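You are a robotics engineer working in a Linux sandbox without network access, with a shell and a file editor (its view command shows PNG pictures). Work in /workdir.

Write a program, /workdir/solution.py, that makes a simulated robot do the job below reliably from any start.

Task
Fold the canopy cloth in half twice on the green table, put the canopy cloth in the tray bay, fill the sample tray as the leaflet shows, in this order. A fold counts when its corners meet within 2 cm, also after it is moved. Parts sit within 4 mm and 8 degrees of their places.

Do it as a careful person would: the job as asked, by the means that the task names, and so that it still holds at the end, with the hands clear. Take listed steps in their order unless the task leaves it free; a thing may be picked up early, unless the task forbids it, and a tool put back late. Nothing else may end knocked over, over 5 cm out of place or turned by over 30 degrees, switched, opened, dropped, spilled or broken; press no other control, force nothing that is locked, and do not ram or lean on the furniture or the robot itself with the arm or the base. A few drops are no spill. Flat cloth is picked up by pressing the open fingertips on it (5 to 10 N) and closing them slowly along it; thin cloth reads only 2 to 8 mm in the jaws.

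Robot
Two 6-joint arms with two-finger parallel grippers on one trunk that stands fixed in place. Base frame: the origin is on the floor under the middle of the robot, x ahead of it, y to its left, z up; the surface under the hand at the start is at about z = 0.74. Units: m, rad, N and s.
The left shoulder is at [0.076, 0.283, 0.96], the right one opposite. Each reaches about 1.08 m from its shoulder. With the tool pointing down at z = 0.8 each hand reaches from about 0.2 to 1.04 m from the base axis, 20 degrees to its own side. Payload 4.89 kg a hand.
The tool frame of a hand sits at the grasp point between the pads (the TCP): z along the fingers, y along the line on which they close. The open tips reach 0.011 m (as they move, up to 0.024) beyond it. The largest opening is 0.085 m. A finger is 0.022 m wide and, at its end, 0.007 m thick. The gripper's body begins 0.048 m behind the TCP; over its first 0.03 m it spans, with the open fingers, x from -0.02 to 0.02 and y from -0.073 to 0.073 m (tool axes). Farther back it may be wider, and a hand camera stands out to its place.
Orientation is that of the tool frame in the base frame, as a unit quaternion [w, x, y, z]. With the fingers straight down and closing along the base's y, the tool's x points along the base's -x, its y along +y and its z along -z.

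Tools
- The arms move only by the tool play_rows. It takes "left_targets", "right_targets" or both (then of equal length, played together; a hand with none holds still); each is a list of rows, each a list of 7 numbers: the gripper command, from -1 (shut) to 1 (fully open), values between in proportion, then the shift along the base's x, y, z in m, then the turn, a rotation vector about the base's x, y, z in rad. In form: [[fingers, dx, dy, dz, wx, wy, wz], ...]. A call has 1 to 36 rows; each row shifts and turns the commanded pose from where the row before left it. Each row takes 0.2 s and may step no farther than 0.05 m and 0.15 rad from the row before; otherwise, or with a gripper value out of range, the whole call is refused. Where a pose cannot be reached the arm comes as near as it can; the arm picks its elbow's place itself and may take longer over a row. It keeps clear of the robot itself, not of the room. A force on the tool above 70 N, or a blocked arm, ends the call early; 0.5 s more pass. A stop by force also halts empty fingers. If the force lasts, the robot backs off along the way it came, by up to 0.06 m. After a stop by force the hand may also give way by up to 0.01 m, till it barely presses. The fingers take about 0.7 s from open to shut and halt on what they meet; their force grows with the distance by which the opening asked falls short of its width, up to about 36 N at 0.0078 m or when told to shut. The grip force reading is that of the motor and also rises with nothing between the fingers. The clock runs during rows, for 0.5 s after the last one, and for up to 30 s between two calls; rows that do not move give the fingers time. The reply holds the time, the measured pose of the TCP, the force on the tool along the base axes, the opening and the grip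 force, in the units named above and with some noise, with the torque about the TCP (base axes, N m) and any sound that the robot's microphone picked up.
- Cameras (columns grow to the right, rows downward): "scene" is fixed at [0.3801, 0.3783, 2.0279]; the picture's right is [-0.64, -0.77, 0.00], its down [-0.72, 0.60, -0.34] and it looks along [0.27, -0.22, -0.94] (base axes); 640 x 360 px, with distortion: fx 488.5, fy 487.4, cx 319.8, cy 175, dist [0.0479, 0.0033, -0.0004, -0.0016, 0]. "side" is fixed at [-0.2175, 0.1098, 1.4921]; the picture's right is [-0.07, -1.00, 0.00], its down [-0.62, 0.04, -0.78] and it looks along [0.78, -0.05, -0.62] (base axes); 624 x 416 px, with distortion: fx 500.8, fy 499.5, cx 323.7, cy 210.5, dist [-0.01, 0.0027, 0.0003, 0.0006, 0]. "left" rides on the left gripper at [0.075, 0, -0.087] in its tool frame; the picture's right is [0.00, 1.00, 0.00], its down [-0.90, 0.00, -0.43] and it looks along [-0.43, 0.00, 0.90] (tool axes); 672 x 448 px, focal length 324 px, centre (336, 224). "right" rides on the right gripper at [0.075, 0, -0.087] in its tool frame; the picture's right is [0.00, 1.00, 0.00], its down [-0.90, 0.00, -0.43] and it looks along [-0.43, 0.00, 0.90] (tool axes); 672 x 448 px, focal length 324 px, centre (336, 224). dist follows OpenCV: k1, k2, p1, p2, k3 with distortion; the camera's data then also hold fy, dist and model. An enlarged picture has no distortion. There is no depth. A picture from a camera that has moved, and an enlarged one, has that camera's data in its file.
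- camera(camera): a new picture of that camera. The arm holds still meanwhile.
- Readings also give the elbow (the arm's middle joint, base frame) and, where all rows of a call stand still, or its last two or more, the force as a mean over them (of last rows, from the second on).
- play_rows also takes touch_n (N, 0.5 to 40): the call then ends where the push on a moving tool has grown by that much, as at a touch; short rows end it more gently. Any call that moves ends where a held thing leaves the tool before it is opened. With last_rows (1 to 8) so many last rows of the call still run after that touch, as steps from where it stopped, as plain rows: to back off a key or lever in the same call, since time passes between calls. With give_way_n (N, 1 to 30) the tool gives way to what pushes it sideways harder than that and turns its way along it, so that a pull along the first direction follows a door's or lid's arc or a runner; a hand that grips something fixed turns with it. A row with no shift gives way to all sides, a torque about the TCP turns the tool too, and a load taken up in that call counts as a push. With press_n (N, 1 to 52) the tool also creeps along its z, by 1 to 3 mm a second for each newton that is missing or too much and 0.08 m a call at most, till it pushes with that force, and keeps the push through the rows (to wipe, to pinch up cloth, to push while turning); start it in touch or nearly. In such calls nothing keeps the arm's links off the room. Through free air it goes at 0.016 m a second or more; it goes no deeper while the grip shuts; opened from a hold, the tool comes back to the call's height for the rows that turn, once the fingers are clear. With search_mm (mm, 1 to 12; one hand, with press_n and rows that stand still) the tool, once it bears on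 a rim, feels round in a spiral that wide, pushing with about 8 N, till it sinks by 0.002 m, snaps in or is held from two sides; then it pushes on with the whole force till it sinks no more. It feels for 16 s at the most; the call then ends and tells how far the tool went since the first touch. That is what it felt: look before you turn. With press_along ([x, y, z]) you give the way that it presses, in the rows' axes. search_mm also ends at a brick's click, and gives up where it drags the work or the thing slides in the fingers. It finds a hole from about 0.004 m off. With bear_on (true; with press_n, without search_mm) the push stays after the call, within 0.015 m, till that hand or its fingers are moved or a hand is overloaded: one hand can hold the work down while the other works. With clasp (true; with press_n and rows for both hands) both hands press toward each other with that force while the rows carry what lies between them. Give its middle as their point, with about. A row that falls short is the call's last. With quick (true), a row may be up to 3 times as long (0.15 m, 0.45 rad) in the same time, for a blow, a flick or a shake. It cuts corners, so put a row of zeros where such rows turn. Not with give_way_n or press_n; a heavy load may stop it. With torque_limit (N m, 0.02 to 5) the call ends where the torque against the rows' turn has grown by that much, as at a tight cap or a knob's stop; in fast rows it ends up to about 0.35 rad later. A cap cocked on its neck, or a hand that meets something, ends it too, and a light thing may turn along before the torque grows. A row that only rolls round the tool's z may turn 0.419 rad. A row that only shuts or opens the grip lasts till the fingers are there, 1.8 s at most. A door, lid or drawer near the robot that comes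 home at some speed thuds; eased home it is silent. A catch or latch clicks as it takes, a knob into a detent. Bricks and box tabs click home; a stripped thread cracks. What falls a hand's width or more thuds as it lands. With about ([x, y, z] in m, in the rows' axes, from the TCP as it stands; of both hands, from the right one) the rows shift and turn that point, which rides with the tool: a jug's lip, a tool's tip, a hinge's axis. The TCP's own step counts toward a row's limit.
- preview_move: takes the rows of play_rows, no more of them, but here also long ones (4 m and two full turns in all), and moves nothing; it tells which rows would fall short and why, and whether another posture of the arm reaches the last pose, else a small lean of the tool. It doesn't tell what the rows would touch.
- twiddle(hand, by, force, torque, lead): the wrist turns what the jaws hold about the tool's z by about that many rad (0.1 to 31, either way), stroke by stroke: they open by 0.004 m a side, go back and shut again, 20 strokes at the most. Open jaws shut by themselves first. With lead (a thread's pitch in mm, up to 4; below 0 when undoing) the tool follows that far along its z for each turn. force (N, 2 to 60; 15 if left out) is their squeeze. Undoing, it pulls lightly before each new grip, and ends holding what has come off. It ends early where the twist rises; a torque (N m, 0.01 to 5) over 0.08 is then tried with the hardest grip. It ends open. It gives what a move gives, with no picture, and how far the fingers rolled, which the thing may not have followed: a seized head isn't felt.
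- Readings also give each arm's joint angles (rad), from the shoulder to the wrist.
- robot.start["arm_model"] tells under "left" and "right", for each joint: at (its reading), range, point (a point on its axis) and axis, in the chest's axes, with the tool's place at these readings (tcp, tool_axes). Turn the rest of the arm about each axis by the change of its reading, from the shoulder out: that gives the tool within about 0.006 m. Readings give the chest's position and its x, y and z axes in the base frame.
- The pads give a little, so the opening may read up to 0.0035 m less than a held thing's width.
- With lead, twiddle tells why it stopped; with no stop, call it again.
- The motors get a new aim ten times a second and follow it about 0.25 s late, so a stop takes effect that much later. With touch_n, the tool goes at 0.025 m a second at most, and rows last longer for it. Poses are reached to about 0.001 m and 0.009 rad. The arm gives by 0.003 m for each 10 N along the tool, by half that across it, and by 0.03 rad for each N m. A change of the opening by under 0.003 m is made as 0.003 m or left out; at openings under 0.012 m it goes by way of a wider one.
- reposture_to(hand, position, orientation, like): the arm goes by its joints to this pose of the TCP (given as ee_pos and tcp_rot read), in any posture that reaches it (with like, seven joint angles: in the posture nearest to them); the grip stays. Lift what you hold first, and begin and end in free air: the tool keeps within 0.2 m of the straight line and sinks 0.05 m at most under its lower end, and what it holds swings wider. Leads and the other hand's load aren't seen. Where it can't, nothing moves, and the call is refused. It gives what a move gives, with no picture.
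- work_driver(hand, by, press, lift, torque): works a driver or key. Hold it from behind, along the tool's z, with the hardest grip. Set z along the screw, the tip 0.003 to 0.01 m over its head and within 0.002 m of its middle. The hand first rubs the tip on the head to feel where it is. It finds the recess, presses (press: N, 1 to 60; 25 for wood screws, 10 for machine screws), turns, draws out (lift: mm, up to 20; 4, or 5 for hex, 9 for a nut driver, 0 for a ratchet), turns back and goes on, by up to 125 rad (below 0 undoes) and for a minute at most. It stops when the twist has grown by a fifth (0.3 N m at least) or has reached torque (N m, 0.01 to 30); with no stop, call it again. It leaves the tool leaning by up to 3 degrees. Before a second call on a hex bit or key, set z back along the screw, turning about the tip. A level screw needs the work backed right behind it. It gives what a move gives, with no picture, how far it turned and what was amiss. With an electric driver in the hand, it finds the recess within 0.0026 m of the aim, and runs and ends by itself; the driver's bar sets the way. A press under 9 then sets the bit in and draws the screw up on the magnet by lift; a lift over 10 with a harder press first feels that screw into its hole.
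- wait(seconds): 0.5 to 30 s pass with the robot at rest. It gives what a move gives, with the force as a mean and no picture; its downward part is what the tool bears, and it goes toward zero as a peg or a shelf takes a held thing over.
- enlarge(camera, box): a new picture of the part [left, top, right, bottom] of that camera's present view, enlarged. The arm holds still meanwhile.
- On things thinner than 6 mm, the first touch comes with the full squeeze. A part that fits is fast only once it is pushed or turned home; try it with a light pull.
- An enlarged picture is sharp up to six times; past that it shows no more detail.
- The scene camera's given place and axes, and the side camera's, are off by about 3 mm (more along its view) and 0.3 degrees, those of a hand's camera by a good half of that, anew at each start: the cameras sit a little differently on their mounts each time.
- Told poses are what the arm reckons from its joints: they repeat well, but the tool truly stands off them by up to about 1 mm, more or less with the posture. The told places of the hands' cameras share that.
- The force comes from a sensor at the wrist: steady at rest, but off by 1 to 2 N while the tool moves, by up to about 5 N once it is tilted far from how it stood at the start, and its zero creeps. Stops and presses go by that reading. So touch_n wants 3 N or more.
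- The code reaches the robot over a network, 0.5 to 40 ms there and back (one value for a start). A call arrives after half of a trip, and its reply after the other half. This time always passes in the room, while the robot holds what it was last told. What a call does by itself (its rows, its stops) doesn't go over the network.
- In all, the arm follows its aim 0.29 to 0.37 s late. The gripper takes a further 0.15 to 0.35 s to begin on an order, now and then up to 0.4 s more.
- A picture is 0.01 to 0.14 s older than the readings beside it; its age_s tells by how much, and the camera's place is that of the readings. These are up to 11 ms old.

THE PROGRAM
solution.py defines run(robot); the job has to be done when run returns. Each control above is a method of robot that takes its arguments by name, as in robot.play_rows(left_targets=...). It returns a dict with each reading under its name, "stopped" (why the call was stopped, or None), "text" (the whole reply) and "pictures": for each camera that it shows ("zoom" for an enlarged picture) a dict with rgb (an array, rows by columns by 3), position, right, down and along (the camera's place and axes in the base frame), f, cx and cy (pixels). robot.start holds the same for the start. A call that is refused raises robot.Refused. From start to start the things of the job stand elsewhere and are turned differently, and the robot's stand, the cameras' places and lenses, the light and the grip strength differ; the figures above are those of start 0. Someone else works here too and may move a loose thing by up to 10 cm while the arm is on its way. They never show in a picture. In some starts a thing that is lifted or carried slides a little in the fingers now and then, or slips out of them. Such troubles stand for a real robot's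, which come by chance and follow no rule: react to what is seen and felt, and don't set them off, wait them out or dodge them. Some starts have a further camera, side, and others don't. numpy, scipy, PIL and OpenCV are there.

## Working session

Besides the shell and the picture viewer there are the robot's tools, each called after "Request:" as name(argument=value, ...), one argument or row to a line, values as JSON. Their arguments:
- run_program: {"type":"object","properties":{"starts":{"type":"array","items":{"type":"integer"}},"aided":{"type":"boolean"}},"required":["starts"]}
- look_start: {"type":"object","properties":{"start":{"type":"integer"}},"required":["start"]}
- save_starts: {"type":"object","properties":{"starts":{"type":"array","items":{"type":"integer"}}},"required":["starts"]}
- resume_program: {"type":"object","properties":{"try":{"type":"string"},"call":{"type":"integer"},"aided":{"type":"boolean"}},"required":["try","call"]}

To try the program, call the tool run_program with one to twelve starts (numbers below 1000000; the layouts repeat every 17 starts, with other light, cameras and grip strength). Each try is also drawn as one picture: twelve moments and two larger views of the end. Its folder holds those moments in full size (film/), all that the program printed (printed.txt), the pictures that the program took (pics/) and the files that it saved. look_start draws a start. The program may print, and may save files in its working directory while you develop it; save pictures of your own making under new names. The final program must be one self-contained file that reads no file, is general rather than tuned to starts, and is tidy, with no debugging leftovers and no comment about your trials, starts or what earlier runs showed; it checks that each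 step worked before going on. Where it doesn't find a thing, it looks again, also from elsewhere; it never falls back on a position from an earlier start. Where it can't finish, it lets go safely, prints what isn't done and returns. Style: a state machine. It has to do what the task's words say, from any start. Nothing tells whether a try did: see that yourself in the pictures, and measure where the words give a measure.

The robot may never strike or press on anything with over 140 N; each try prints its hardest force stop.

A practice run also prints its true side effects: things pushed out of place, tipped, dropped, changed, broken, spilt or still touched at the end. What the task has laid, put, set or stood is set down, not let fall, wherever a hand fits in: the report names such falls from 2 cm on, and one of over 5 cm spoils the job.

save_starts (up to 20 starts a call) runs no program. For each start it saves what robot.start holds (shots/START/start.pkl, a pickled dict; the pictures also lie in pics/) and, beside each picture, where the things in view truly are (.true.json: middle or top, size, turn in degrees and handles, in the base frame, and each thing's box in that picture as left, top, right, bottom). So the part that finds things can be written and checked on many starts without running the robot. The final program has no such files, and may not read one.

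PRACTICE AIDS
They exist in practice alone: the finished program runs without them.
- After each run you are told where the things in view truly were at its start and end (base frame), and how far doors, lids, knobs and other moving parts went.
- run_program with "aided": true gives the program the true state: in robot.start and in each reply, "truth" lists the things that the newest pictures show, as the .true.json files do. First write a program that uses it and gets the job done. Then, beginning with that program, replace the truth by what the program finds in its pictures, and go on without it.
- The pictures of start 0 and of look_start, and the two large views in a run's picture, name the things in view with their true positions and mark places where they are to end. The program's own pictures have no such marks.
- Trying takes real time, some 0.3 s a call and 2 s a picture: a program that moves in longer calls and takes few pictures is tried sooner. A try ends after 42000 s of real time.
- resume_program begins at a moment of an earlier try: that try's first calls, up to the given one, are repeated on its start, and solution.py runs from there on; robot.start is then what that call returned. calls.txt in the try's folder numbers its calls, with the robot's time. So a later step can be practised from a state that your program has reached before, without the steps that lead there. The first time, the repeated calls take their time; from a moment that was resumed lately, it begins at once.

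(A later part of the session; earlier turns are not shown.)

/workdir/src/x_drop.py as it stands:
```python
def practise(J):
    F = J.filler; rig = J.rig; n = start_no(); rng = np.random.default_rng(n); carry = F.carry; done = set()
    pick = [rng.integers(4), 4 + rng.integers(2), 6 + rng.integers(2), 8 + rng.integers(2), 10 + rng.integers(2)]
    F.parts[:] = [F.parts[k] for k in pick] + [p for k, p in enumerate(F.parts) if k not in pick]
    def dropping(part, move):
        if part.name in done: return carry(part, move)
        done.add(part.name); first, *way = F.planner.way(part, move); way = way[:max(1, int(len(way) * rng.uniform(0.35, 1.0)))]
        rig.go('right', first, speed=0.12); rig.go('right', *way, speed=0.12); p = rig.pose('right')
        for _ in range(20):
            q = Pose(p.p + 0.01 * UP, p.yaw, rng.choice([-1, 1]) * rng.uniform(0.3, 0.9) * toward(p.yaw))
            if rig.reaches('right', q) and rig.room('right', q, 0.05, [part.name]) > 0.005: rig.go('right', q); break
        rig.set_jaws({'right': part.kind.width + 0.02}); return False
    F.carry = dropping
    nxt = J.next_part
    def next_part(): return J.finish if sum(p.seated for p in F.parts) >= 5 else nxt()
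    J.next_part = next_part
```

```bash
cd /workdir; sed -i 's/^    F = J.filler; rig = J.rig; n = start_no();/    if start_no() < 100: return\n    F = J.filler; rig = J.rig; n = start_no();/' src/x_drop.py; sed -i 's/^    J.next_part = next_part/    J.next_part = next_part/' src/x_drop.py; ./build.sh a_base.py b_scene.py c_sheet.py d_cloth.py e_parts.py f_fill.py g_job.py dbg.py x_parts.py x_drop.py; tail -20 solution.py; grep -n "TRAY False" -B3 -A3 tmp/f6/notes.txt | cut -c1-160 | head -40
```

```text
    practise(J)
    J.run(J.survey)
def practise(J): pass
def practise(J):
    if start_no() < 100: return
    F = J.filler; rig = J.rig; n = start_no(); rng = np.random.default_rng(n); carry = F.carry; done = set()
    pick = [rng.integers(4), 4 + rng.integers(2), 6 + rng.integers(2), 8 + rng.integers(2), 10 + rng.integers(2)]
    F.parts[:] = [F.parts[k] for k in pick] + [p for k, p in enumerate(F.parts) if k not in pick]
    def dropping(part, move):
        if part.name in done: return carry(part, move)
        done.add(part.name); first, *way = F.planner.way(part, move); way = way[:max(1, int(len(way) * rng.uniform(0.35, 1.0)))]
        rig.go('right', first, speed=0.12); rig.go('right', *way, speed=0.12); p = rig.pose('right')
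        for _ in range(20):
            q = Pose(p.p + 0.01 * UP, p.yaw, rng.choice([-1, 1]) * rng.uniform(0.3, 0.9) * toward(p.yaw))
            if rig.reaches('right', q) and rig.room('right', q, 0.05, [part.name]) > 0.005: rig.go('right', q); break
        rig.set_jaws({'right': part.kind.width + 0.02}); return False
    F.carry = dropping
    nxt = J.next_part
    def next_part(): return J.finish if sum(p.seated for p in F.parts) >= 5 else nxt()
    J.next_part = next_part
533-249 242 r [ 149. -265.   54.] F[0. 0. 0.] w16.5 []
534-249 242   ! 
535-249 242 STATE seat_part 
536:250 242 TRAY False [ 224.6 -122.1    0. ] -0.21 true [  58.3 -944.  -740. ]
537-250 242 STATE carry_part 
538-250 242 WAY 0.0s 9 [[149, -265, 83], [135, -261, 83], [121, -258, 83], [107, -255, 83], [93, -251, 83], [80, -247, 59], [66, -242, 59], [53, -237, 59], [40,
539-251 242 r [ 149. -265.   60.] F[0. 0. 0.] w16.5 []
--
635-297 290 r [ 299. -266.   60.] F[0. 0. 0.] w16.5 []
636-297 290   ! 
637-297 290 STATE seat_part 
638:298 290 TRAY False [ 225.8 -122.2    0. ] -0.72 true [  58.3 -944.  -740. ]
639-298 290 STATE carry_part 
640-298 290 WAY 0.0s 9 [[299, -266, 83], [312, -263, 83], [325, -260, 83], [338, -257, 83], [352, -253, 83], [364, -249, 59], [376, -243, 59], [388, -237, 59], 
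641-299 290 r [ 299. -266.   60.] F[0. 0. 0.] w16.5 []
--
694-327 325 r [ 299. -265.   60.] F[0. 0. 0.] w16.5 []
695-327 325   ! 
696-327 325 STATE seat_part 
697:328 325 TRAY False [ 223.9 -122.1    0. ] 0.04 true [  58.3 -944.  -740. ]
698-328 325 HELD gold ferrule [-213.   -83.6   44.5]
699-329 326 r [ 299. -265.   51.] F[0. 0. 0.] w16.5 []
700-329 326   ! 
--
780-363 358 r [ 252. -262.   71.] F[0. 0. 0.] w22.0 []
781-363 358   ! 
782-363 358 STATE seat_part 
783:364 358 TRAY False [ 224.  -122.3    0. ] -0.03 true [  58.3 -944.  -740. ]
784-364 358 STATE carry_part 
785-364 358 WAY 0.0s 12 [[246, -268, 89], [254, -259, 114], [268, -255, 114], [283, -252, 114], [297, -248, 114], [311, -245, 114], [325, -242, 114], [339, -239
786-365 359 r [ 252. -262.   68.] F[0. 0. 0.] w22.0 []
```

Request:
run_program(
  starts=[54,55,56,62,74,64,102,103,104,109,112,114],
  aided=true,
)

```text
start 54: the program ran to its end; ended at 336 s after 255 calls; force stops 0; side effects: none; picture: runs/030_start54/film.png
truly, at the start (base frame, m): canopy cloth middle [0.868, 0.273, 0.752], its own corners [[0.827, 0.409, 0.743], [0.867, 0.327, 0.741], [0.903, 0.246, 0.741], [0.921, 0.265, 0.761]], 36% lying open; green table top [0.919, 0.156, 0.74], turned -135.0 degrees; tray bay top [0.742, 0.015, 0.745], turned -135.0 degrees; red sample handle middle [0.436, -0.109, 0.779], turned -149.0 degrees; black sample handle middle [0.537, -0.058, 0.779], turned 105.0 degrees; blue sample handle middle [0.568, -0.255, 0.779], turned -21.0 degrees; yellow sample handle middle [0.533, -0.187, 0.779], turned 52.0 degrees; black sample runner middle [0.779, -0.248, 0.762], turned -97.0 degrees; white sample runner middle [0.529, 0.018, 0.762], turned -133.0 degrees;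 brown sample knob middle [0.472, -0.025, 0.759], turned -128.0 degrees; pink sample knob middle [0.382, 0.075, 0.759], turned -99.0 degrees; brown sample ferrule middle [0.618, -0.184, 0.767], turned 167.0 degrees; gold sample ferrule middle [0.712, -0.276, 0.767], turned -55.0 degrees; silver sample finial middle [0.639, -0.102, 0.755], turned 86.0 degrees; teal sample finial middle [0.36, 0.016, 0.755], turned -103.0 degrees; sample tray middle [0.677, 0.08, 0.752], turned -135.0 degrees
truly, at the end (base frame, m): canopy cloth middle [0.868, 0.273, 0.752], its own corners [[0.827, 0.409, 0.743], [0.867, 0.327, 0.741], [0.903, 0.246, 0.741], [0.921, 0.265, 0.761]], 36% lying open; green table top [0.919, 0.156, 0.74], turned -135.0 degrees; tray bay top [0.742, 0.015, 0.745], turned -135.0 degrees; red sample handle middle [0.712, 0.15, 0.784], turned 135.0 degrees; black sample handle middle [0.677, 0.114, 0.784], turned 135.0 degrees; blue sample handle middle [0.642, 0.078, 0.784], turned 135.0 degrees; yellow sample handle middle [0.607, 0.043, 0.784], turned 134.0 degrees; black sample runner middle [0.672, 0.191, 0.767], turned -46.0 degrees; white sample runner middle [0.566, 0.085, 0.767], turned -133.0 degrees; brown sample knob middle [0.637, 0.156, 0.764], turned -83.0 degrees; pink sample knob middle [0.602, 0.12, 0.764], turned -105.0 degrees; brown sample ferrule middle [0.629, 0.233, 0.772], turned 60.0 degrees; gold sample ferrule middle [0.523, 0.128, 0.772], turned -19.0 degrees; silver sample finial middle [0.593, 0.198, 0.76], turned 151.0 degrees; teal sample finial middle [0.558, 0.163, 0.76], turned -110.0 degrees; sample tray middle [0.677, 0.08, 0.752], turned -135.0 degrees

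survey .pS|.pS|.pS|.pS|.pS|.pS|.pS|.pS|.pS|.pS|.pS|.pS| finish

start 55: the program ran to its end; ended at 488 s after 334 calls; force stops 0; side effects: none; picture: runs/030_start55/film.png
truly, at the start (base frame, m): canopy cloth middle [0.858, 0.254, 0.755], its own corners [[0.74, 0.301, 0.741], [0.836, 0.264, 0.741], [0.899, 0.257, 0.741], [0.844, 0.281, 0.77]], 27% lying open; green table top [0.94, 0.16, 0.74], turned -90.0 degrees; tray bay top [0.914, -0.065, 0.745], turned -90.0 degrees; red sample handle middle [0.857, -0.322, 0.779], turned -37.0 degrees; black sample handle middle [1.063, -0.156, 0.779], turned 148.0 degrees; blue sample handle middle [0.742, -0.381, 0.779], turned 125.0 degrees; yellow sample handle middle [0.929, -0.381, 0.779], turned -118.0 degrees; black sample runner middle [0.982, -0.218, 0.762], turned 32.0 degrees; white sample runner middle [0.78, -0.314, 0.762], turned -169.0 degrees; brown sample knob middle [0.716, -0.231, 0.759], turned -177.0 degrees; pink sample knob middle [0.665, -0.332, 0.759], turned 16.0 degrees; brown sample ferrule middle [1.042, -0.289, 0.767], turned -124.0 degrees; gold sample ferrule middle [0.769, -0.25, 0.767], turned 169.0 degrees; silver sample finial middle [0.663, -0.227, 0.755], turned 139.0 degrees; teal sample finial middle [0.928, -0.304, 0.755], turned -151.0 degrees; sample tray middle [0.822, -0.065, 0.752], turned -90.0 degrees
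truly, at the end (base frame, m): canopy cloth middle [0.858, 0.254, 0.755], its own corners [[0.74, 0.301, 0.741], [0.836, 0.264, 0.741], [0.899, 0.257, 0.741], [0.844, 0.281, 0.77]], 27% lying open; green table top [0.94, 0.16, 0.74], turned -90.0 degrees; tray bay top [0.914, -0.065, 0.745], turned -90.0 degrees; red sample handle middle [0.8, 0.01, 0.784], turned -180.0 degrees; black sample handle middle [0.799, -0.04, 0.784], turned -180.0 degrees; blue sample handle middle [0.798, -0.091, 0.784], turned 180.0 degrees; yellow sample handle middle [0.798, -0.139, 0.784], turned -180.0 degrees; black sample runner middle [0.741, 0.01, 0.767], turned 91.0 degrees; white sample runner middle [0.741, -0.141, 0.767], turned -134.0 degrees; brown sample knob middle [0.741, -0.041, 0.764], turned 149.0 degrees; pink sample knob middle [0.741, -0.091, 0.764], turned 35.0 degrees; brown sample ferrule middle [0.679, 0.009, 0.772], turned -56.0 degrees; gold sample ferrule middle [0.68, -0.14, 0.772], turned -170.0 degrees; silver sample finial middle [0.681, -0.041, 0.76], turned -172.0 degrees; teal sample finial middle [0.681, -0.091, 0.76], turned -127.0 degrees

survey .pS|.pA.pS|.pS|.pS|.pSEpAEpAEpS|.pS|.pS|.pS|.pS|.pS|.pS|.pS| finish

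start 56: the program ran to its end; ended at 402 s after 272 calls; force stops 0; side effects: none; picture: runs/030_start56/film.png
truly, at the start (base frame, m): canopy cloth middle [0.959, 0.318, 0.757], its own corners [[0.966, 0.44, 0.755], [0.948, 0.347, 0.74], [0.988, 0.199, 0.741], [1.022, 0.279, 0.741]], 25% lying open; green table top [0.919, 0.226, 0.74], turned -135.0 degrees; tray bay top [0.742, 0.086, 0.745], turned -135.0 degrees; red sample handle middle [0.66, -0.118, 0.779], turned -19.0 degrees; black sample handle middle [0.615, -0.228, 0.779], turned -118.0 degrees; blue sample handle middle [0.512, -0.061, 0.779], turned 170.0 degrees; yellow sample handle middle [0.813, -0.202, 0.779], turned 166.0 degrees; black sample runner middle [0.685, -0.054, 0.762], turned -63.0 degrees; white sample runner middle [0.337, 0.037, 0.762], turned 76.0 degrees; brown sample knob middle [0.436, 0.164, 0.759], turned 157.0 degrees; pink sample knob middle [0.475, 0.019, 0.759], turned -177.0 degrees; brown sample ferrule middle [0.77, -0.122, 0.767], turned 119.0 degrees; gold sample ferrule middle [0.62, -0.052, 0.767], turned 113.0 degrees; silver sample finial middle [0.557, 0.025, 0.755], turned -83.0 degrees; teal sample finial middle [0.543, 0.08, 0.755], turned -37.0 degrees; sample tray middle [0.677, 0.151, 0.752], turned -135.0 degrees
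truly, at the end (base frame, m): canopy cloth middle [0.959, 0.318, 0.757], its own corners [[0.966, 0.44, 0.755], [0.948, 0.347, 0.74], [0.988, 0.199, 0.741], [1.022, 0.279, 0.741]], 25% lying open; green table top [0.919, 0.226, 0.74], turned -135.0 degrees; tray bay top [0.742, 0.086, 0.745], turned -135.0 degrees; red sample handle middle [0.715, 0.22, 0.784], turned 135.0 degrees; black sample handle middle [0.679, 0.186, 0.784], turned 136.0 degrees; blue sample handle middle [0.643, 0.151, 0.784], turned 136.0 degrees; yellow sample handle middle [0.607, 0.114, 0.784], turned 136.0 degrees; black sample runner middle [0.672, 0.262, 0.767], turned -90.0 degrees; white sample runner middle [0.337, 0.037, 0.762], turned 76.0 degrees; brown sample knob middle [0.436, 0.164, 0.759], turned 157.0 degrees; pink sample knob middle [0.475, 0.019, 0.759], turned -177.0 degrees; brown sample ferrule middle [0.77, -0.122, 0.767], turned 119.0 degrees; gold sample ferrule middle [0.62, -0.052, 0.767], turned 113.0 degrees; silver sample finial middle [0.557, 0.025, 0.755], turned -83.0 degrees; teal sample finial middle [0.543, 0.08, 0.755], turned -37.0 degrees

Not done: the black runner and the parts after it are not in the tray
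survey .pS|.pS|.pS|.pS|.pSE? survey survey E? survey survey survey survey survey E? survey survey finish

start 62: the program ran to its end; ended at 456 s after 326 calls; force stops 0; side effects: none; picture: runs/030_start62/film.png
truly, at the start (base frame, m): canopy cloth middle [0.814, 0.281, 0.756], its own corners [[0.703, 0.323, 0.755], [0.779, 0.283, 0.741], [0.927, 0.242, 0.741], [0.862, 0.366, 0.741]], 29% lying open; green table top [0.94, 0.16, 0.74], turned -90.0 degrees; tray bay top [0.914, -0.065, 0.745], turned -90.0 degrees; red sample handle middle [0.827, -0.284, 0.779], turned -22.0 degrees; black sample handle middle [0.846, -0.395, 0.779], turned -105.0 degrees; blue sample handle middle [1.041, -0.317, 0.779], turned 147.0 degrees; yellow sample handle middle [0.737, -0.295, 0.779], turned 110.0 degrees; black sample runner middle [0.651, -0.222, 0.762], turned -122.0 degrees; white sample runner middle [0.69, -0.395, 0.762], turned -133.0 degrees; brown sample knob middle [0.743, -0.212, 0.759], turned 147.0 degrees; pink sample knob middle [0.763, -0.362, 0.759], turned 59.0 degrees; brown sample ferrule middle [1.084, -0.158, 0.767], turned 42.0 degrees; gold sample ferrule middle [0.89, -0.323, 0.767], turned 150.0 degrees; silver sample finial middle [0.972, -0.262, 0.755], turned 139.0 degrees; teal sample finial middle [0.947, -0.322, 0.755], turned -58.0 degrees; sample tray middle [0.822, -0.065, 0.752], turned -90.0 degrees
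truly, at the end (base frame, m): canopy cloth middle [0.814, 0.281, 0.756], its own corners [[0.703, 0.323, 0.755], [0.779, 0.283, 0.741], [0.927, 0.242, 0.741], [0.862, 0.366, 0.741]], 29% lying open; green table top [0.94, 0.16, 0.74], turned -90.0 degrees; tray bay top [0.912, -0.069, 0.745], turned -88.0 degrees; red sample handle middle [0.795, 0.003, 0.784], turned -179.0 degrees; black sample handle middle [0.796, -0.047, 0.784], turned -179.0 degrees; blue sample handle middle [0.797, -0.097, 0.784], turned -179.0 degrees; yellow sample handle middle [0.799, -0.147, 0.784], turned -177.0 degrees; black sample runner middle [0.736, 0.002, 0.767], turned -84.0 degrees; white sample runner middle [0.741, -0.147, 0.767], turned -131.0 degrees; brown sample knob middle [0.738, -0.048, 0.764], turned 150.0 degrees; pink sample knob middle [0.739, -0.099, 0.764], turned 82.0 degrees; brown sample ferrule middle [0.676, -0.001, 0.772], turned 35.0 degrees; gold sample ferrule middle [0.68, -0.149, 0.772], turned -179.0 degrees; silver sample finial middle [0.677, -0.05, 0.76], turned 122.0 degrees; teal sample finial middle [0.679, -0.1, 0.76], turned -38.0 degrees

survey .pS|.pS|.pA.pS|.pS|.pS|.pS|.pS|.pS|.pSEpS|.pS|.p!? survey EpS|.pS| finish

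start 74: the program ran to its end; ended at 425 s after 294 calls; force stops 0; side effects: none; picture: runs/030_start74/film.png
truly, at the start (base frame, m): canopy cloth middle [0.784, 0.128, 0.756], its own corners [[0.689, 0.23, 0.755], [0.759, 0.154, 0.741], [0.863, 0.104, 0.741], [0.861, 0.183, 0.741]], 30% lying open; green table top [0.94, 0.06, 0.74], turned -90.0 degrees; tray bay top [0.914, -0.165, 0.745], turned -90.0 degrees; red sample handle middle [0.823, -0.316, 0.779], turned 77.0 degrees; black sample handle middle [0.977, -0.372, 0.779], turned 117.0 degrees; blue sample handle middle [1.109, -0.384, 0.779], turned 71.0 degrees; yellow sample handle middle [0.832, -0.481, 0.779], turned 143.0 degrees; black sample runner middle [0.872, -0.379, 0.762], turned -173.0 degrees; white sample runner middle [0.627, -0.341, 0.762], turned 176.0 degrees; brown sample knob middle [0.725, -0.351, 0.759], turned 71.0 degrees; pink sample knob middle [1.009, -0.44, 0.759], turned 51.0 degrees; brown sample ferrule middle [0.643, -0.446, 0.767], turned 158.0 degrees; gold sample ferrule middle [0.763, -0.453, 0.767], turned -124.0 degrees; silver sample finial middle [0.788, -0.394, 0.755], turned 73.0 degrees; teal sample finial middle [1.04, -0.327, 0.755], turned -17.0 degrees; sample tray middle [0.822, -0.165, 0.752], turned -90.0 degrees
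truly, at the end (base frame, m): canopy cloth middle [0.784, 0.128, 0.756], its own corners [[0.689, 0.23, 0.755], [0.759, 0.154, 0.741], [0.863, 0.104, 0.741], [0.861, 0.183, 0.741]], 30% lying open; green table top [0.94, 0.06, 0.74], turned -90.0 degrees; tray bay top [0.913, -0.167, 0.745], turned -90.0 degrees; red sample handle middle [0.798, -0.092, 0.784], turned 179.0 degrees; black sample handle middle [0.797, -0.142, 0.784], turned 179.0 degrees; blue sample handle middle [0.797, -0.193, 0.784], turned -179.0 degrees; yellow sample handle middle [0.799, -0.242, 0.784], turned 180.0 degrees; black sample runner middle [0.74, -0.091, 0.767], turned -131.0 degrees; white sample runner middle [0.74, -0.241, 0.767], turned -180.0 degrees; brown sample knob middle [0.74, -0.142, 0.764], turned 54.0 degrees; pink sample knob middle [0.739, -0.192, 0.764], turned 45.0 degrees; brown sample ferrule middle [0.679, -0.091, 0.772], turned 143.0 degrees; gold sample ferrule middle [0.679, -0.241, 0.772], turned -95.0 degrees; silver sample finial middle [0.68, -0.142, 0.76], turned 125.0 degrees; teal sample finial middle [0.679, -0.192, 0.76], turned -55.0 degrees

survey .pS|.pS|.pA.pS|.pS|.pS|.pS|.pS|.pS|.pS|.pS|.pS|.pSA survey .pS| finish

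start 64: the program ran to its end; ended at 620 s after 416 calls; force stops 0; side effects: none; picture: runs/030_start64/film.png
truly, at the start (base frame, m): canopy cloth middle [0.786, 0.164, 0.755], its own corners [[0.693, 0.245, 0.75], [0.749, 0.183, 0.741], [0.86, 0.074, 0.741], [0.874, 0.229, 0.741]], 30% lying open; green table top [0.94, 0.11, 0.74], turned -90.0 degrees; tray bay top [0.914, -0.115, 0.745], turned -90.0 degrees; red sample handle middle [1.101, -0.281, 0.779], turned 7.0 degrees; black sample handle middle [0.761, -0.377, 0.779], turned -84.0 degrees; blue sample handle middle [0.839, -0.285, 0.779], turned -156.0 degrees; yellow sample handle middle [0.946, -0.316, 0.779], turned 156.0 degrees; black sample runner middle [0.92, -0.417, 0.762], turned 129.0 degrees; white sample runner middle [0.64, -0.269, 0.762], turned 38.0 degrees; brown sample knob middle [0.647, -0.419, 0.759], turned 22.0 degrees; pink sample knob middle [1.03, -0.317, 0.759], turned 139.0 degrees; brown sample ferrule middle [0.866, -0.45, 0.767], turned -27.0 degrees; gold sample ferrule middle [0.767, -0.455, 0.767], turned 173.0 degrees; silver sample finial middle [0.703, -0.287, 0.755], turned 145.0 degrees; teal sample finial middle [0.847, -0.367, 0.755], turned 15.0 degrees; sample tray middle [0.822, -0.115, 0.752], turned -90.0 degrees
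truly, at the end (base frame, m): canopy cloth middle [0.786, 0.164, 0.755], its own corners [[0.693, 0.245, 0.75], [0.749, 0.183, 0.741], [0.86, 0.074, 0.741], [0.874, 0.229, 0.741]], 30% lying open; green table top [0.94, 0.11, 0.74], turned -90.0 degrees; tray bay top [0.914, -0.115, 0.745], turned -90.0 degrees; red sample handle middle [0.799, -0.04, 0.784], turned -180.0 degrees; black sample handle middle [0.798, -0.091, 0.784], turned 180.0 degrees; blue sample handle middle [0.798, -0.14, 0.784], turned -179.0 degrees; yellow sample handle middle [0.798, -0.191, 0.784], turned -179.0 degrees; black sample runner middle [0.74, -0.041, 0.767], turned 139.0 degrees; white sample runner middle [0.74, -0.19, 0.767], turned 39.0 degrees; brown sample knob middle [0.741, -0.091, 0.764], turned 6.0 degrees; pink sample knob middle [0.739, -0.139, 0.764], turned 117.0 degrees; brown sample ferrule middle [0.68, -0.04, 0.772], turned -46.0 degrees; gold sample ferrule middle [0.68, -0.19, 0.772], turned -152.0 degrees; silver sample finial middle [0.68, -0.09, 0.76], turned -159.0 degrees; teal sample finial middle [0.68, -0.141, 0.76], turned 35.0 degrees

survey .pA.p!? survey EpAEpAEp!? survey EpS|.pS|.pS|.pS|.pSEpAEpS|.pS|.pS|.pS|.pS|.pS|.pS|.pS| finish

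start 102: the program ran to its end; ended at 411 s after 273 calls; force stops 0; side effects: none; picture: runs/030_start102/film.png
truly, at the start (base frame, m): canopy cloth middle [0.931, 0.224, 0.753], its own corners [[0.91, 0.359, 0.752], [0.917, 0.258, 0.741], [0.978, 0.168, 0.741], [1.018, 0.222, 0.75]], 32% lying open; green table top [0.919, 0.156, 0.74], turned -135.0 degrees; tray bay top [0.742, 0.015, 0.745], turned -135.0 degrees; red sample handle middle [0.691, -0.185, 0.779], turned -102.0 degrees; black sample handle middle [0.507, -0.157, 0.779], turned 111.0 degrees; blue sample handle middle [0.427, -0.041, 0.779], turned 53.0 degrees; yellow sample handle middle [0.56, -0.097, 0.779], turned -43.0 degrees; black sample runner middle [0.375, 0.048, 0.762], turned 74.0 degrees; white sample runner middle [0.483, 0.016, 0.762], turned 166.0 degrees; brown sample knob middle [0.313, -0.018, 0.759], turned 105.0 degrees; pink sample knob middle [0.65, -0.121, 0.759], turned -32.0 degrees; brown sample ferrule middle [0.441, 0.044, 0.767], turned 25.0 degrees; gold sample ferrule middle [0.764, -0.296, 0.767], turned -16.0 degrees; silver sample finial middle [0.507, -0.034, 0.755], turned 59.0 degrees; teal sample finial middle [0.649, -0.273, 0.755], turned 65.0 degrees; sample tray middle [0.677, 0.08, 0.752], turned -135.0 degrees
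truly, at the end (base frame, m): canopy cloth middle [0.931, 0.224, 0.753], its own corners [[0.91, 0.359, 0.752], [0.917, 0.258, 0.741], [0.978, 0.168, 0.741], [1.018, 0.222, 0.75]], 32% lying open; green table top [0.919, 0.156, 0.74], turned -135.0 degrees; tray bay top [0.742, 0.015, 0.745], turned -135.0 degrees; red sample handle middle [0.691, -0.185, 0.779], turned -102.0 degrees; black sample handle middle [0.679, 0.115, 0.784], turned 135.0 degrees; blue sample handle middle [0.422, -0.044, 0.779], turned 52.0 degrees; yellow sample handle middle [0.56, -0.097, 0.779], turned -43.0 degrees; black sample runner middle [0.589, 0.108, 0.77], turned 20.0 degrees; white sample runner middle [0.468, 0.041, 0.762], turned -90.0 degrees; brown sample knob middle [0.313, -0.018, 0.759], turned 105.0 degrees; pink sample knob middle [0.65, -0.121, 0.759], turned -32.0 degrees; brown sample ferrule middle [0.441, 0.044, 0.767], turned 25.0 degrees; gold sample ferrule middle [0.764, -0.296, 0.767], turned -16.0 degrees; silver sample finial middle [0.511, -0.04, 0.755], turned 60.0 degrees; teal sample finial middle [0.649, -0.273, 0.755], turned 65.0 degrees; sample tray middle [0.677, 0.08, 0.752], turned -135.0 degrees

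Not done: the black runner and the parts after it are not in the tray
survey .p!? survey EpAEpAEpS|.p!? survey survey survey survey survey survey survey survey survey survey finish

start 103: the program ran to its end; ended at 415 s after 264 calls; force stops 0; side effects: none; picture: runs/030_start103/film.png
truly, at the start (base frame, m): canopy cloth middle [0.894, 0.279, 0.75], its own corners [[0.94, 0.423, 0.741], [0.911, 0.308, 0.741], [0.862, 0.171, 0.741], [0.956, 0.26, 0.741]], 37% lying open; green table top [0.919, 0.156, 0.74], turned -135.0 degrees; tray bay top [0.742, 0.015, 0.745], turned -135.0 degrees; red sample handle middle [0.708, -0.326, 0.779], turned 13.0 degrees; black sample handle middle [0.495, -0.184, 0.779], turned 140.0 degrees; blue sample handle middle [0.667, -0.123, 0.779], turned 35.0 degrees; yellow sample handle middle [0.576, -0.25, 0.779], turned 110.0 degrees; black sample runner middle [0.432, 0.114, 0.762], turned 174.0 degrees; white sample runner middle [0.371, -0.073, 0.762], turned -55.0 degrees; brown sample knob middle [0.557, -0.134, 0.759], turned -137.0 degrees; pink sample knob middle [0.467, 0.048, 0.759], turned -140.0 degrees; brown sample ferrule middle [0.621, -0.095, 0.767], turned -1.0 degrees; gold sample ferrule middle [0.402, 0.034, 0.767], turned 88.0 degrees; silver sample finial middle [0.547, 0.011, 0.755], turned 144.0 degrees; teal sample finial middle [0.522, -0.085, 0.755], turned -75.0 degrees; sample tray middle [0.677, 0.08, 0.752], turned -135.0 degrees
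truly, at the end (base frame, m): canopy cloth middle [0.894, 0.279, 0.75], its own corners [[0.94, 0.423, 0.741], [0.911, 0.308, 0.741], [0.862, 0.171, 0.741], [0.956, 0.26, 0.741]], 37% lying open; green table top [0.919, 0.156, 0.74], turned -135.0 degrees; tray bay top [0.742, 0.015, 0.745], turned -135.0 degrees; red sample handle middle [0.708, -0.326, 0.779], turned 13.0 degrees; black sample handle middle [0.495, -0.184, 0.779], turned 140.0 degrees; blue sample handle middle [0.631, -0.183, 0.759], turned -81.0 degrees; yellow sample handle middle [0.576, -0.25, 0.779], turned 110.0 degrees; black sample runner middle [0.432, 0.114, 0.762], turned 174.0 degrees; white sample runner middle [0.371, -0.073, 0.762], turned -55.0 degrees; brown sample knob middle [0.557, -0.134, 0.759], turned -137.0 degrees; pink sample knob middle [0.467, 0.048, 0.759], turned -140.0 degrees; brown sample ferrule middle [0.621, -0.095, 0.767], turned -1.0 degrees; gold sample ferrule middle [0.402, 0.034, 0.767], turned 88.0 degrees; silver sample finial middle [0.547, 0.011, 0.755], turned 144.0 degrees; teal sample finial middle [0.522, -0.085, 0.755], turned -75.0 degrees; sample tray middle [0.677, 0.08, 0.752], turned -135.0 degrees

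Not done: the blue handle and the parts after it are not in the tray
survey .p!? survey EpAEpAEpAEpAEpAEpAEpAEpAEpA finish

start 104: the program ran to its end; ended at 733 s after 436 calls; force stops 0; side effects: none; picture: runs/030_start104/film.png
truly, at the start (base frame, m): canopy cloth middle [0.812, 0.187, 0.758], its own corners [[0.752, 0.297, 0.741], [0.803, 0.202, 0.741], [0.852, 0.159, 0.744], [0.78, 0.227, 0.777]], 22% lying open; green table top [0.94, 0.11, 0.74], turned -90.0 degrees; tray bay top [0.914, -0.115, 0.745], turned -90.0 degrees; red sample handle middle [0.966, -0.292, 0.779], turned 33.0 degrees; black sample handle middle [1.07, -0.321, 0.779], turned 177.0 degrees; blue sample handle middle [0.992, -0.394, 0.779], turned 81.0 degrees; yellow sample handle middle [0.712, -0.413, 0.779], turned 16.0 degrees; black sample runner middle [0.806, -0.362, 0.762], turned 131.0 degrees; white sample runner middle [0.638, -0.364, 0.762], turned -137.0 degrees; brown sample knob middle [0.685, -0.294, 0.759], turned -52.0 degrees; pink sample knob middle [0.755, -0.285, 0.759], turned 39.0 degrees; brown sample ferrule middle [0.883, -0.44, 0.767], turned 124.0 degrees; gold sample ferrule middle [0.872, -0.396, 0.767], turned -61.0 degrees; silver sample finial middle [0.906, -0.305, 0.755], turned 160.0 degrees; teal sample finial middle [0.809, -0.267, 0.755], turned 100.0 degrees; sample tray middle [0.822, -0.115, 0.752], turned -90.0 degrees
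truly, at the end (base frame, m): canopy cloth middle [0.812, 0.187, 0.758], its own corners [[0.752, 0.297, 0.741], [0.803, 0.202, 0.741], [0.852, 0.159, 0.744], [0.78, 0.227, 0.777]], 22% lying open; green table top [0.94, 0.11, 0.74], turned -90.0 degrees; tray bay top [0.914, -0.115, 0.745], turned -90.0 degrees; red sample handle middle [0.966, -0.292, 0.779], turned 33.0 degrees; black sample handle middle [1.07, -0.321, 0.779], turned 177.0 degrees; blue sample handle middle [0.799, -0.14, 0.784], turned -179.0 degrees; yellow sample handle middle [0.712, -0.413, 0.779], turned 16.0 degrees; black sample runner middle [0.806, -0.362, 0.762], turned 131.0 degrees; white sample runner middle [0.74, -0.189, 0.767], turned -137.0 degrees; brown sample knob middle [0.74, -0.091, 0.764], turned -24.0 degrees; pink sample knob middle [0.756, -0.287, 0.759], turned 39.0 degrees; brown sample ferrule middle [0.883, -0.44, 0.767], turned 124.0 degrees; gold sample ferrule middle [0.681, -0.191, 0.772], turned -72.0 degrees; silver sample finial middle [0.681, -0.09, 0.76], turned -175.0 degrees; teal sample finial middle [0.81, -0.268, 0.755], turned 100.0 degrees

survey .p!? survey EpAEpAEpS|.p!? survey EpAEpAEpAEpS|.p!? survey EpS|.p!? survey EpAEpAEpS|Ep!? survey EpS| finish

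start 109: the program ran to its end; ended at 505 s after 308 calls; force stops 0; side effects: sc runner white on the floor; picture: runs/030_start109/film.png
truly, at the start (base frame, m): canopy cloth middle [0.867, 0.306, 0.755], its own corners [[0.902, 0.443, 0.752], [0.865, 0.335, 0.741], [0.891, 0.23, 0.741], [0.977, 0.305, 0.741]], 32% lying open; green table top [0.919, 0.156, 0.74], turned -135.0 degrees; tray bay top [0.742, 0.015, 0.745], turned -135.0 degrees; red sample handle middle [0.583, -0.14, 0.779], turned 33.0 degrees; black sample handle middle [0.636, -0.096, 0.779], turned -8.0 degrees; blue sample handle middle [0.667, -0.209, 0.779], turned 162.0 degrees; yellow sample handle middle [0.746, -0.257, 0.779], turned 125.0 degrees; black sample runner middle [0.532, -0.21, 0.762], turned 45.0 degrees; white sample runner middle [0.423, 0.084, 0.762], turned 35.0 degrees; brown sample knob middle [0.376, 0.043, 0.759], turned 165.0 degrees; pink sample knob middle [0.449, -0.109, 0.759], turned -178.0 degrees; brown sample ferrule middle [0.528, -0.104, 0.767], turned -115.0 degrees; gold sample ferrule middle [0.548, -0.023, 0.767], turned 74.0 degrees; silver sample finial middle [0.387, -0.033, 0.755], turned 16.0 degrees; teal sample finial middle [0.505, 0.055, 0.755], turned -88.0 degrees; sample tray middle [0.677, 0.08, 0.752], turned -135.0 degrees
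truly, at the end (base frame, m): canopy cloth middle [0.867, 0.306, 0.755], its own corners [[0.902, 0.443, 0.752], [0.865, 0.335, 0.741], [0.891, 0.23, 0.741], [0.977, 0.305, 0.741]], 32% lying open; green table top [0.919, 0.156, 0.74], turned -135.0 degrees; tray bay top [0.742, 0.015, 0.745], turned -135.0 degrees; red sample handle middle [0.583, -0.14, 0.779], turned 33.0 degrees; black sample handle middle [0.636, -0.096, 0.779], turned -8.0 degrees; blue sample handle middle [0.642, 0.079, 0.784], turned 136.0 degrees; yellow sample handle middle [0.746, -0.257, 0.779], turned 125.0 degrees; black sample runner middle [0.532, -0.21, 0.762], turned 45.0 degrees; white sample runner middle [0.541, 0.04, 0.014], turned 41.0 degrees; brown sample knob middle [0.376, 0.043, 0.759], turned 165.0 degrees; pink sample knob middle [0.449, -0.109, 0.759], turned -178.0 degrees; brown sample ferrule middle [0.528, -0.104, 0.767], turned -115.0 degrees; gold sample ferrule middle [0.548, -0.023, 0.767], turned 74.0 degrees; silver sample finial middle [0.387, -0.033, 0.755], turned 16.0 degrees; teal sample finial middle [0.505, 0.055, 0.755], turned -88.0 degrees; sample tray middle [0.677, 0.08, 0.752], turned -135.0 degrees

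Not done: the white runner and the parts after it are not in the tray
survey .p!? survey EpS|.p!? survey Ep? survey Ep? survey Ep? survey Ep? survey Ep? survey Ep? survey Ep? survey Ep? survey Ep? survey finish

start 112: the program ran to its end; ended at 594 s after 368 calls; force stops 0; side effects: none; picture: runs/030_start112/film.png
truly, at the start (base frame, m): canopy cloth middle [0.903, 0.192, 0.753], its own corners [[0.789, 0.27, 0.752], [0.871, 0.213, 0.741], [0.988, 0.176, 0.741], [1.013, 0.239, 0.741]], 32% lying open; green table top [0.94, 0.11, 0.74], turned -90.0 degrees; tray bay top [0.914, -0.115, 0.745], turned -90.0 degrees; red sample handle middle [0.819, -0.395, 0.779], turned 138.0 degrees; black sample handle middle [0.967, -0.445, 0.779], turned -94.0 degrees; blue sample handle middle [0.989, -0.307, 0.779], turned -140.0 degrees; yellow sample handle middle [1.104, -0.302, 0.779], turned 36.0 degrees; black sample runner middle [0.731, -0.279, 0.762], turned 95.0 degrees; white sample runner middle [0.615, -0.287, 0.762], turned 84.0 degrees; brown sample knob middle [0.692, -0.429, 0.759], turned -9.0 degrees; pink sample knob middle [0.906, -0.38, 0.759], turned 137.0 degrees; brown sample ferrule middle [0.907, -0.274, 0.767], turned 55.0 degrees; gold sample ferrule middle [0.759, -0.42, 0.767], turned -65.0 degrees; silver sample finial middle [0.702, -0.372, 0.755], turned -88.0 degrees; teal sample finial middle [0.638, -0.379, 0.755], turned -31.0 degrees; sample tray middle [0.822, -0.115, 0.752], turned -90.0 degrees
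truly, at the end (base frame, m): canopy cloth middle [0.903, 0.192, 0.753], its own corners [[0.789, 0.27, 0.752], [0.871, 0.213, 0.741], [0.988, 0.176, 0.741], [1.013, 0.239, 0.741]], 32% lying open; green table top [0.94, 0.11, 0.74], turned -90.0 degrees; tray bay top [0.914, -0.115, 0.745], turned -90.0 degrees; red sample handle middle [0.799, -0.041, 0.784], turned -179.0 degrees; black sample handle middle [0.967, -0.445, 0.779], turned -94.0 degrees; blue sample handle middle [0.989, -0.307, 0.779], turned -140.0 degrees; yellow sample handle middle [1.104, -0.302, 0.779], turned 36.0 degrees; black sample runner middle [0.739, -0.041, 0.767], turned -3.0 degrees; white sample runner middle [0.615, -0.287, 0.762], turned 84.0 degrees; brown sample knob middle [0.692, -0.429, 0.759], turned -9.0 degrees; pink sample knob middle [0.739, -0.14, 0.764], turned 125.0 degrees; brown sample ferrule middle [0.907, -0.274, 0.767], turned 55.0 degrees; gold sample ferrule middle [0.679, -0.19, 0.772], turned -8.0 degrees; silver sample finial middle [0.702, -0.372, 0.755], turned -88.0 degrees; teal sample finial middle [0.679, -0.14, 0.76], turned 82.0 degrees

survey .p!? survey EpS|.p!? survey EpAEpS|.p!? survey EpS|.p!? survey EpAEpS|.p!? survey EpAEpAEpS| finish

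start 114: the program ran to its end; ended at 895 s after 525 calls; force stops 0; side effects: none; picture: runs/030_start114/film.png
truly, at the start (base frame, m): canopy cloth middle [0.837, 0.172, 0.753], its own corners [[0.78, 0.297, 0.753], [0.806, 0.197, 0.741], [0.887, 0.073, 0.741], [0.869, 0.187, 0.765]], 31% lying open; green table top [0.94, 0.06, 0.74], turned -90.0 degrees; tray bay top [0.914, -0.165, 0.745], turned -90.0 degrees; red sample handle middle [0.79, -0.483, 0.779], turned -53.0 degrees; black sample handle middle [0.904, -0.315, 0.779], turned -157.0 degrees; blue sample handle middle [1.101, -0.35, 0.779], turned -49.0 degrees; yellow sample handle middle [0.97, -0.39, 0.779], turned 118.0 degrees; black sample runner middle [0.792, -0.376, 0.762], turned -40.0 degrees; white sample runner middle [0.614, -0.352, 0.762], turned 117.0 degrees; brown sample knob middle [0.928, -0.466, 0.759], turned -140.0 degrees; pink sample knob middle [0.881, -0.391, 0.759], turned 56.0 degrees; brown sample ferrule middle [0.694, -0.347, 0.767], turned 80.0 degrees; gold sample ferrule middle [0.675, -0.397, 0.767], turned -44.0 degrees; silver sample finial middle [0.851, -0.505, 0.755], turned 174.0 degrees; teal sample finial middle [0.694, -0.44, 0.755], turned 96.0 degrees
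truly, at the end (base frame, m): canopy cloth middle [0.837, 0.172, 0.753], its own corners [[0.78, 0.297, 0.753], [0.806, 0.197, 0.741], [0.887, 0.073, 0.741], [0.869, 0.187, 0.765]], 31% lying open; green table top [0.94, 0.06, 0.74], turned -90.0 degrees; tray bay top [0.913, -0.169, 0.745], turned -90.0 degrees; red sample handle middle [0.798, -0.093, 0.784], turned -180.0 degrees; black sample handle middle [0.904, -0.315, 0.779], turned -157.0 degrees; blue sample handle middle [1.101, -0.35, 0.779], turned -49.0 degrees; yellow sample handle middle [0.97, -0.39, 0.779], turned 118.0 degrees; black sample runner middle [0.792, -0.376, 0.762], turned -40.0 degrees; white sample runner middle [0.739, -0.244, 0.767], turned 1.0 degrees; brown sample knob middle [0.928, -0.466, 0.759], turned -140.0 degrees; pink sample knob middle [0.739, -0.194, 0.764], turned 79.0 degrees; brown sample ferrule middle [0.678, -0.095, 0.772], turned -10.0 degrees; gold sample ferrule middle [0.675, -0.397, 0.767], turned -44.0 degrees; silver sample finial middle [0.68, -0.145, 0.76], turned -144.0 degrees; teal sample finial middle [0.694, -0.44, 0.755], turned 96.0 degrees

survey .p!? survey EpAEp!? survey EpAEpS|.p!? survey Ep!? survey E? survey EpAEpS|.p!? survey EpS|.p!? survey EpAEpS|Ep!? survey Ep!? survey Ep!? survey EpS| finish
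```

```bash
cd /workdir; cat > nn.sh <<'E'
#!/bin/bash
# nn.sh run start from to : condensed notes
awk -v a=${3:-0} -v b=${4:-9999} '$1>=a && $1<=b' runs/$1_start$2/notes.txt | grep -v "  ! $" | grep -v STATE | cut -c1-${5:-170}
E
chmod +x nn.sh; grep -n "black runner" runs/030_start56/notes.txt | grep -v SURVEY | cut -c1-170 | head -12; echo; grep "runner" runs/030_start55/notes.txt | grep -v SURVEY | cut -c1-170 | head -22; echo; grep "black runner" runs/030_start64/notes.txt | grep -v SURVEY | cut -c1-170 | head -18
```

```text
152:109 160 PLAN black runner 1.1s [8.719 0.2   0.04  0.012 0.022 0.032] [2.352 0.2  ] seat tilt0
154:112 164 SIGHT black runner True 0.46 [-1.2  2.   0.5] turn0 [364.  32.   0.]
155:112 164 PLAN black runner 1.7s [2.697 0.2   0.04  0.012 0.022 0.032] [2.234 0.2  ] seat tilt0
161:116 172 PICK black runner True w22.3
168:119 178 HELD black runner [-0.9  1.4  0.2] turn-19
171:121 181 INSERT black runner True [-0.1  0.2  0. ]
177:127 186 SIGHT black runner False 0.28 [-1.7  1.5  0.5] [ 150. -201.    5.]
184:136 200 EXAMINE black runner False 0.21 [-8.4 -1.6 21.5] tilt24/0 [ 151. -208.   28.] [-0.385  0.16   0.909]
212:171 252 EXAMINE black runner False 0.24 [-1.4 -4.  15.6] tilt9/0 [ 151. -203.   20.] [-0.034 -0.158  0.987]
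273:245 360 EXAMINE black runner False 0.24 [-1.7 -4.8 17.8] tilt9/0 [ 150. -203.   23.] [-0.017 -0.168  0.986]

121 170 PLAN black runner 0.2s [1.765 0.2   0.04  0.012 0.022 0.032] [2.082 0.2  ] seat tilt0
124 174 SIGHT black runner True 0.54 [-0.4  0.3  0.5] turn-3 [378.  35.   0.]
124 174 PLAN black runner 0.7s [1.765 0.3   0.04  0.012 0.022 0.032] [2.045 0.3  ] seat tilt0
128 180 PICK black runner True w22.4
131 186 HELD black runner [-0.9 -0.2 -0.1] turn-19 tilt0/1
134 190 INSERT black runner True [ 0.4 -0.1 -0.2]
140 195 SIGHT black runner False 0.27 [-2.7  5.5  0.5] [ 145. -201.    5.]
149 210 EXAMINE black runner True 0.33 [-5.2  2.   7.9] tilt16/0 [ 149. -206.   13.] [-0.281  0.077  0.957]
149 210 PLAN black runner 1.0s [2.625 0.3   0.023 0.004 0.022 0.051] [ 4.941 -0.975] [ 0.015 -0.27   0.015] tilt90
153 220 PICK black runner True w22.0
170 255 EXAMINE black runner True 0.70 [-0.3  0.5  0.6] tilt95/95 [  15. -259.   17.] [ 0.197 -0.975 -0.104]
170 255 PLAN black runner 0.2s [-1.372 -0.8    0.023  0.008  0.022  0.043] [-3.466  0.875] [ 0.02 -0.29  0.  ] tilt0
174 265 PICK black runner True w17.9
190 295 EXAMINE black runner True 0.71 [-1.  -0.4  0.5] turn0 [  18. -289.    0.] [0. 0. 1.]
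190 295 PLAN black runner 1.1s [4.113 0.    0.04  0.012 0.022 0.032] [4.734 0.   ] seat tilt0
194 304 PICK black runner True w22.7
197 307 HELD black runner [-0.6 -0.4  0.7] turn9 tilt0/1
199 310 INSERT black runner True [0.4 0.4 0.5]
205 316 SIGHT black runner True 0.38 [-0.6 -1.   0.5] turn1 [ 148. -206.    5.]
205 316 PLAN white runner 0.3s [4.27  0.    0.04  0.012 0.022 0.032] [4.443 0.   ] seat tilt0
208 320 SIGHT white runner True 0.65 [-0.5 -0.7  0.5] turn-2 [ 472. -169.    0.]
208 320 PLAN white runner 0.8s [4.009 0.    0.04  0.012 0.022 0.032] [4.641 0.   ] seat tilt0

227 359 PLAN black runner 0.2s [2.069 0.    0.04  0.012 0.022 0.032] [1.569 0.   ] seat tilt0
230 362 SIGHT black runner True 0.58 [-0.7  1.   0.5] turn-4 [524. -17.   0.]
230 362 PLAN black runner 0.7s [2.201 0.    0.04  0.012 0.022 0.032] [1.596 0.   ] seat tilt0
234 369 PICK black runner True w22.4
237 375 HELD black runner [0.1 0.8 0.1] turn-14
239 378 INSERT black runner True [ 0.2  0.2 -0. ]
245 383 SIGHT black runner False 0.31 [-0.3  1.4  0.5] [ 146. -196.    5.]
254 396 EXAMINE black runner True 0.32 [-3.7 -1.3  9. ] tilt15/0 [ 148. -196.   14.] [-0.232 -0.122  0.965]
254 396 PLAN black runner 0.4s [-2.657 -0.2    0.023  0.004  0.022  0.043] [-2.657  0.065] [ 0.4  -0.15  0.  ] tilt0
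258 405 PICK black runner True w22.4
274 432 EXAMINE black runner True 0.68 [-0.5 -0.2  0.5] turn-4 [ 393. -155.    0.] [0. 0. 1.]
274 432 PLAN black runner 0.6s [3.531 0.    0.04  0.012 0.022 0.032] [4.745 0.   ] seat tilt0
278 439 PICK black runner True w22.1
281 444 HELD black runner [ 0.4  0.1 -0.3] turn16
283 447 INSERT black runner True [ 0.1 -0.   0.4]
289 452 SIGHT black runner True 0.38 [ 0.2 -0.7  0.5] turn2 [ 148. -198.    5.]
```

```bash
cd /workdir; for s in 54 55 56 62 74 64; do echo == $s; grep -E "SIGHT|INSERT" runs/030_start$s/notes.txt | awk '{ if ($3=="INSERT") printf "I[%s %s %s] ", $7,$8,$9; else printf "%s%s:%s%s ", substr($4,1,3),substr($5,1,3),$7,($6=="True"?"":"!") }'; echo; done; grep -h "TRAY False" runs/030_*/notes.txt | wc -l;  grep -h "TRAY True" runs/030_*/notes.txt | wc -l
```

```text
== 54
redhan:0.66 I[[-0.4 -0.3 0.5]] redhan:0.66 blahan:0.57 blahan:0.50 I[[-0.3 0.5 -0.3]] blahan:0.35 bluhan:0.70 bluhan:0.68 I[[ 0. -0.5] bluhan:0.60 yelhan:0.71 yelhan:0.67 I[[-0.2 0.1 0.6]] yelhan:0.66 blarun:0.52 I[[-0.1 0.4 -0.5]] blarun:0.47 whirun:0.64 I[[-0.6 -0.3 -0.2]] whirun:0.46 brokno:0.57 I[[ 0. 0.] brokno:0.52 pinkno:0.69 I[[-0. 0. 0.3]] pinkno:0.59 brofer:0.60 I[[-0.1 -0.3 0.1]] brofer:0.45 golfer:0.58 I[[ 0.1 0.] golfer:0.46 silfin:0.54 I[[-0.6 -0.3 0.8]] silfin:0.33 teafin:0.59 I[[ 0.3 -0.3] teafin:0.55 
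== 55
redhan:0.73 I[[-0.5 -0.2 -0.1]] redhan:0.63 blahan:0.61 blahan:0.70 blahan:0.54 I[[0.1 0.4 0.4]] blahan:0.36 bluhan:0.72 bluhan:0.68 I[[ 0.3 0.1] bluhan:0.40 yelhan:0.75 I[[0.4 0.6 0.3]] yelhan:0.56 blarun:0.54 I[[ 0.4 -0.1] blarun:0.27! I[[0.4 0.4 0.5]] blarun:0.38 whirun:0.65 I[[ 0.5 0.1] whirun:0.45 brokno:0.60 I[[ 0.1 0.6] brokno:0.44 pinkno:0.78 I[[-0.3 -0.1 0.1]] pinkno:0.60 brofer:0.66 I[[ 0.3 -0.4] brofer:0.50 golfer:0.50 I[[0.2 0.5 0.9]] golfer:0.46 silfin:0.56 I[[ 0. -0.1] silfin:0.30 teafin:0.70 I[[-0.4 0.2 0.9]] teafin:0.53 
== 56
redhan:0.64 I[[ 0.3 -0.5] redhan:0.69 blahan:0.56 blahan:0.52 I[[-0.6 -0.1 -0.1]] blahan:0.46 bluhan:0.63 bluhan:0.69 I[[-0.3 -0.1 -0.] bluhan:0.46 yelhan:0.70 yelhan:0.62 I[[ 0.2 0.2] yelhan:0.50 blarun:0.46 I[[-0.1 0.2 0.] blarun:0.28! 
== 62
redhan:0.69 redhan:0.72 I[[ 0.1 -0.] redhan:0.64 blahan:0.54 I[[0.1 0.3 0.2]] blahan:0.36 bluhan:0.70 bluhan:0.73 bluhan:0.72 I[[ 0.6 0.4] bluhan:0.41 yelhan:0.81 yelhan:0.80 I[[-0. -0.2 0.5]] yelhan:0.51 blarun:0.59 I[[0.2 0.4 0.6]] blarun:0.39 whirun:0.64 I[[-0.7 0.5 -0.] whirun:0.46 brokno:0.61 I[[-0.2 -0.3 -0.1]] brokno:0.49 pinkno:0.82 I[[ 0.6 -0.2] pinkno:0.59 brofer:0.80 I[[ 4.5 -1.7] brofer:0.57 I[[-0.2 0.9 -0.4]] brofer:0.47 golfer:0.52 I[[0. 0.2 1.5]] golfer:0.44 silfin:0.45 I[[0.2 0.2 3.4]] silfin:0.24 teafin:0.67 I[[-0.2 0.6 1.4]] teafin:0.48 
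== 74
redhan:0.68 I[[0.3 0.3 0.1]] redhan:0.64 blahan:0.57 I[[-0.7 0.2 0.3]] blahan:0.34 bluhan:0.69 bluhan:0.69 I[[ 2.3 -2.9] bluhan:0.54 yelhan:0.64 I[[ 0.2 -0.4] yelhan:0.51 blarun:0.54 I[[ 0. 0.4] blarun:0.35 whirun:0.55 I[[-0.3 -0. 0.4]] whirun:0.45 brokno:0.54 I[[-0.1 -0.4 -0.1]] brokno:0.44 pinkno:0.74 I[[-0.3 0.1 2.1]] pinkno:0.86 brofer:0.57 I[[ 0.1 -0.5] brofer:0.42 golfer:0.48 I[[0.2 0.1 0.1]] golfer:0.43 silfin:0.51 I[[-0.2 -0.1 1.3]] silfin:0.28 teafin:0.80 teafin:0.64 I[[-0.1 1. 1.2]] teafin:0.46 
== 64
redhan:0.76 redhan:0.52 I[[-0.2 0.5 0.4]] redhan:0.63 blahan:0.49 blahan:0.51 I[[-0.5 -0.2 -0.7]] blahan:0.38 bluhan:0.61 bluhan:0.54 I[[-0.1 -0.2 0.3]] bluhan:0.43 yelhan:0.65 I[[-0.1 0.3 0.2]] yelhan:0.53 blarun:0.58 I[[ 0.2 0.2] blarun:0.31! I[[ 0.1 -0.] blarun:0.38 whirun:0.59 I[[ 0.1 -0.1] whirun:0.47 brokno:0.60 I[[-0.4 0.3 -0.3]] brokno:0.43 pinkno:0.78 I[[0.1 0.1 2.2]] pinkno:0.76 brofer:0.62 I[[-0.4 -0.2 0.4]] brofer:0.43 golfer:0.54 I[[ 0. -0.2] golfer:0.45 silfin:0.42 I[[0.1 0.4 0.9]] silfin:0.31 teafin:0.69 I[[ 0.3 -0.] teafin:0.51 
2
225
```

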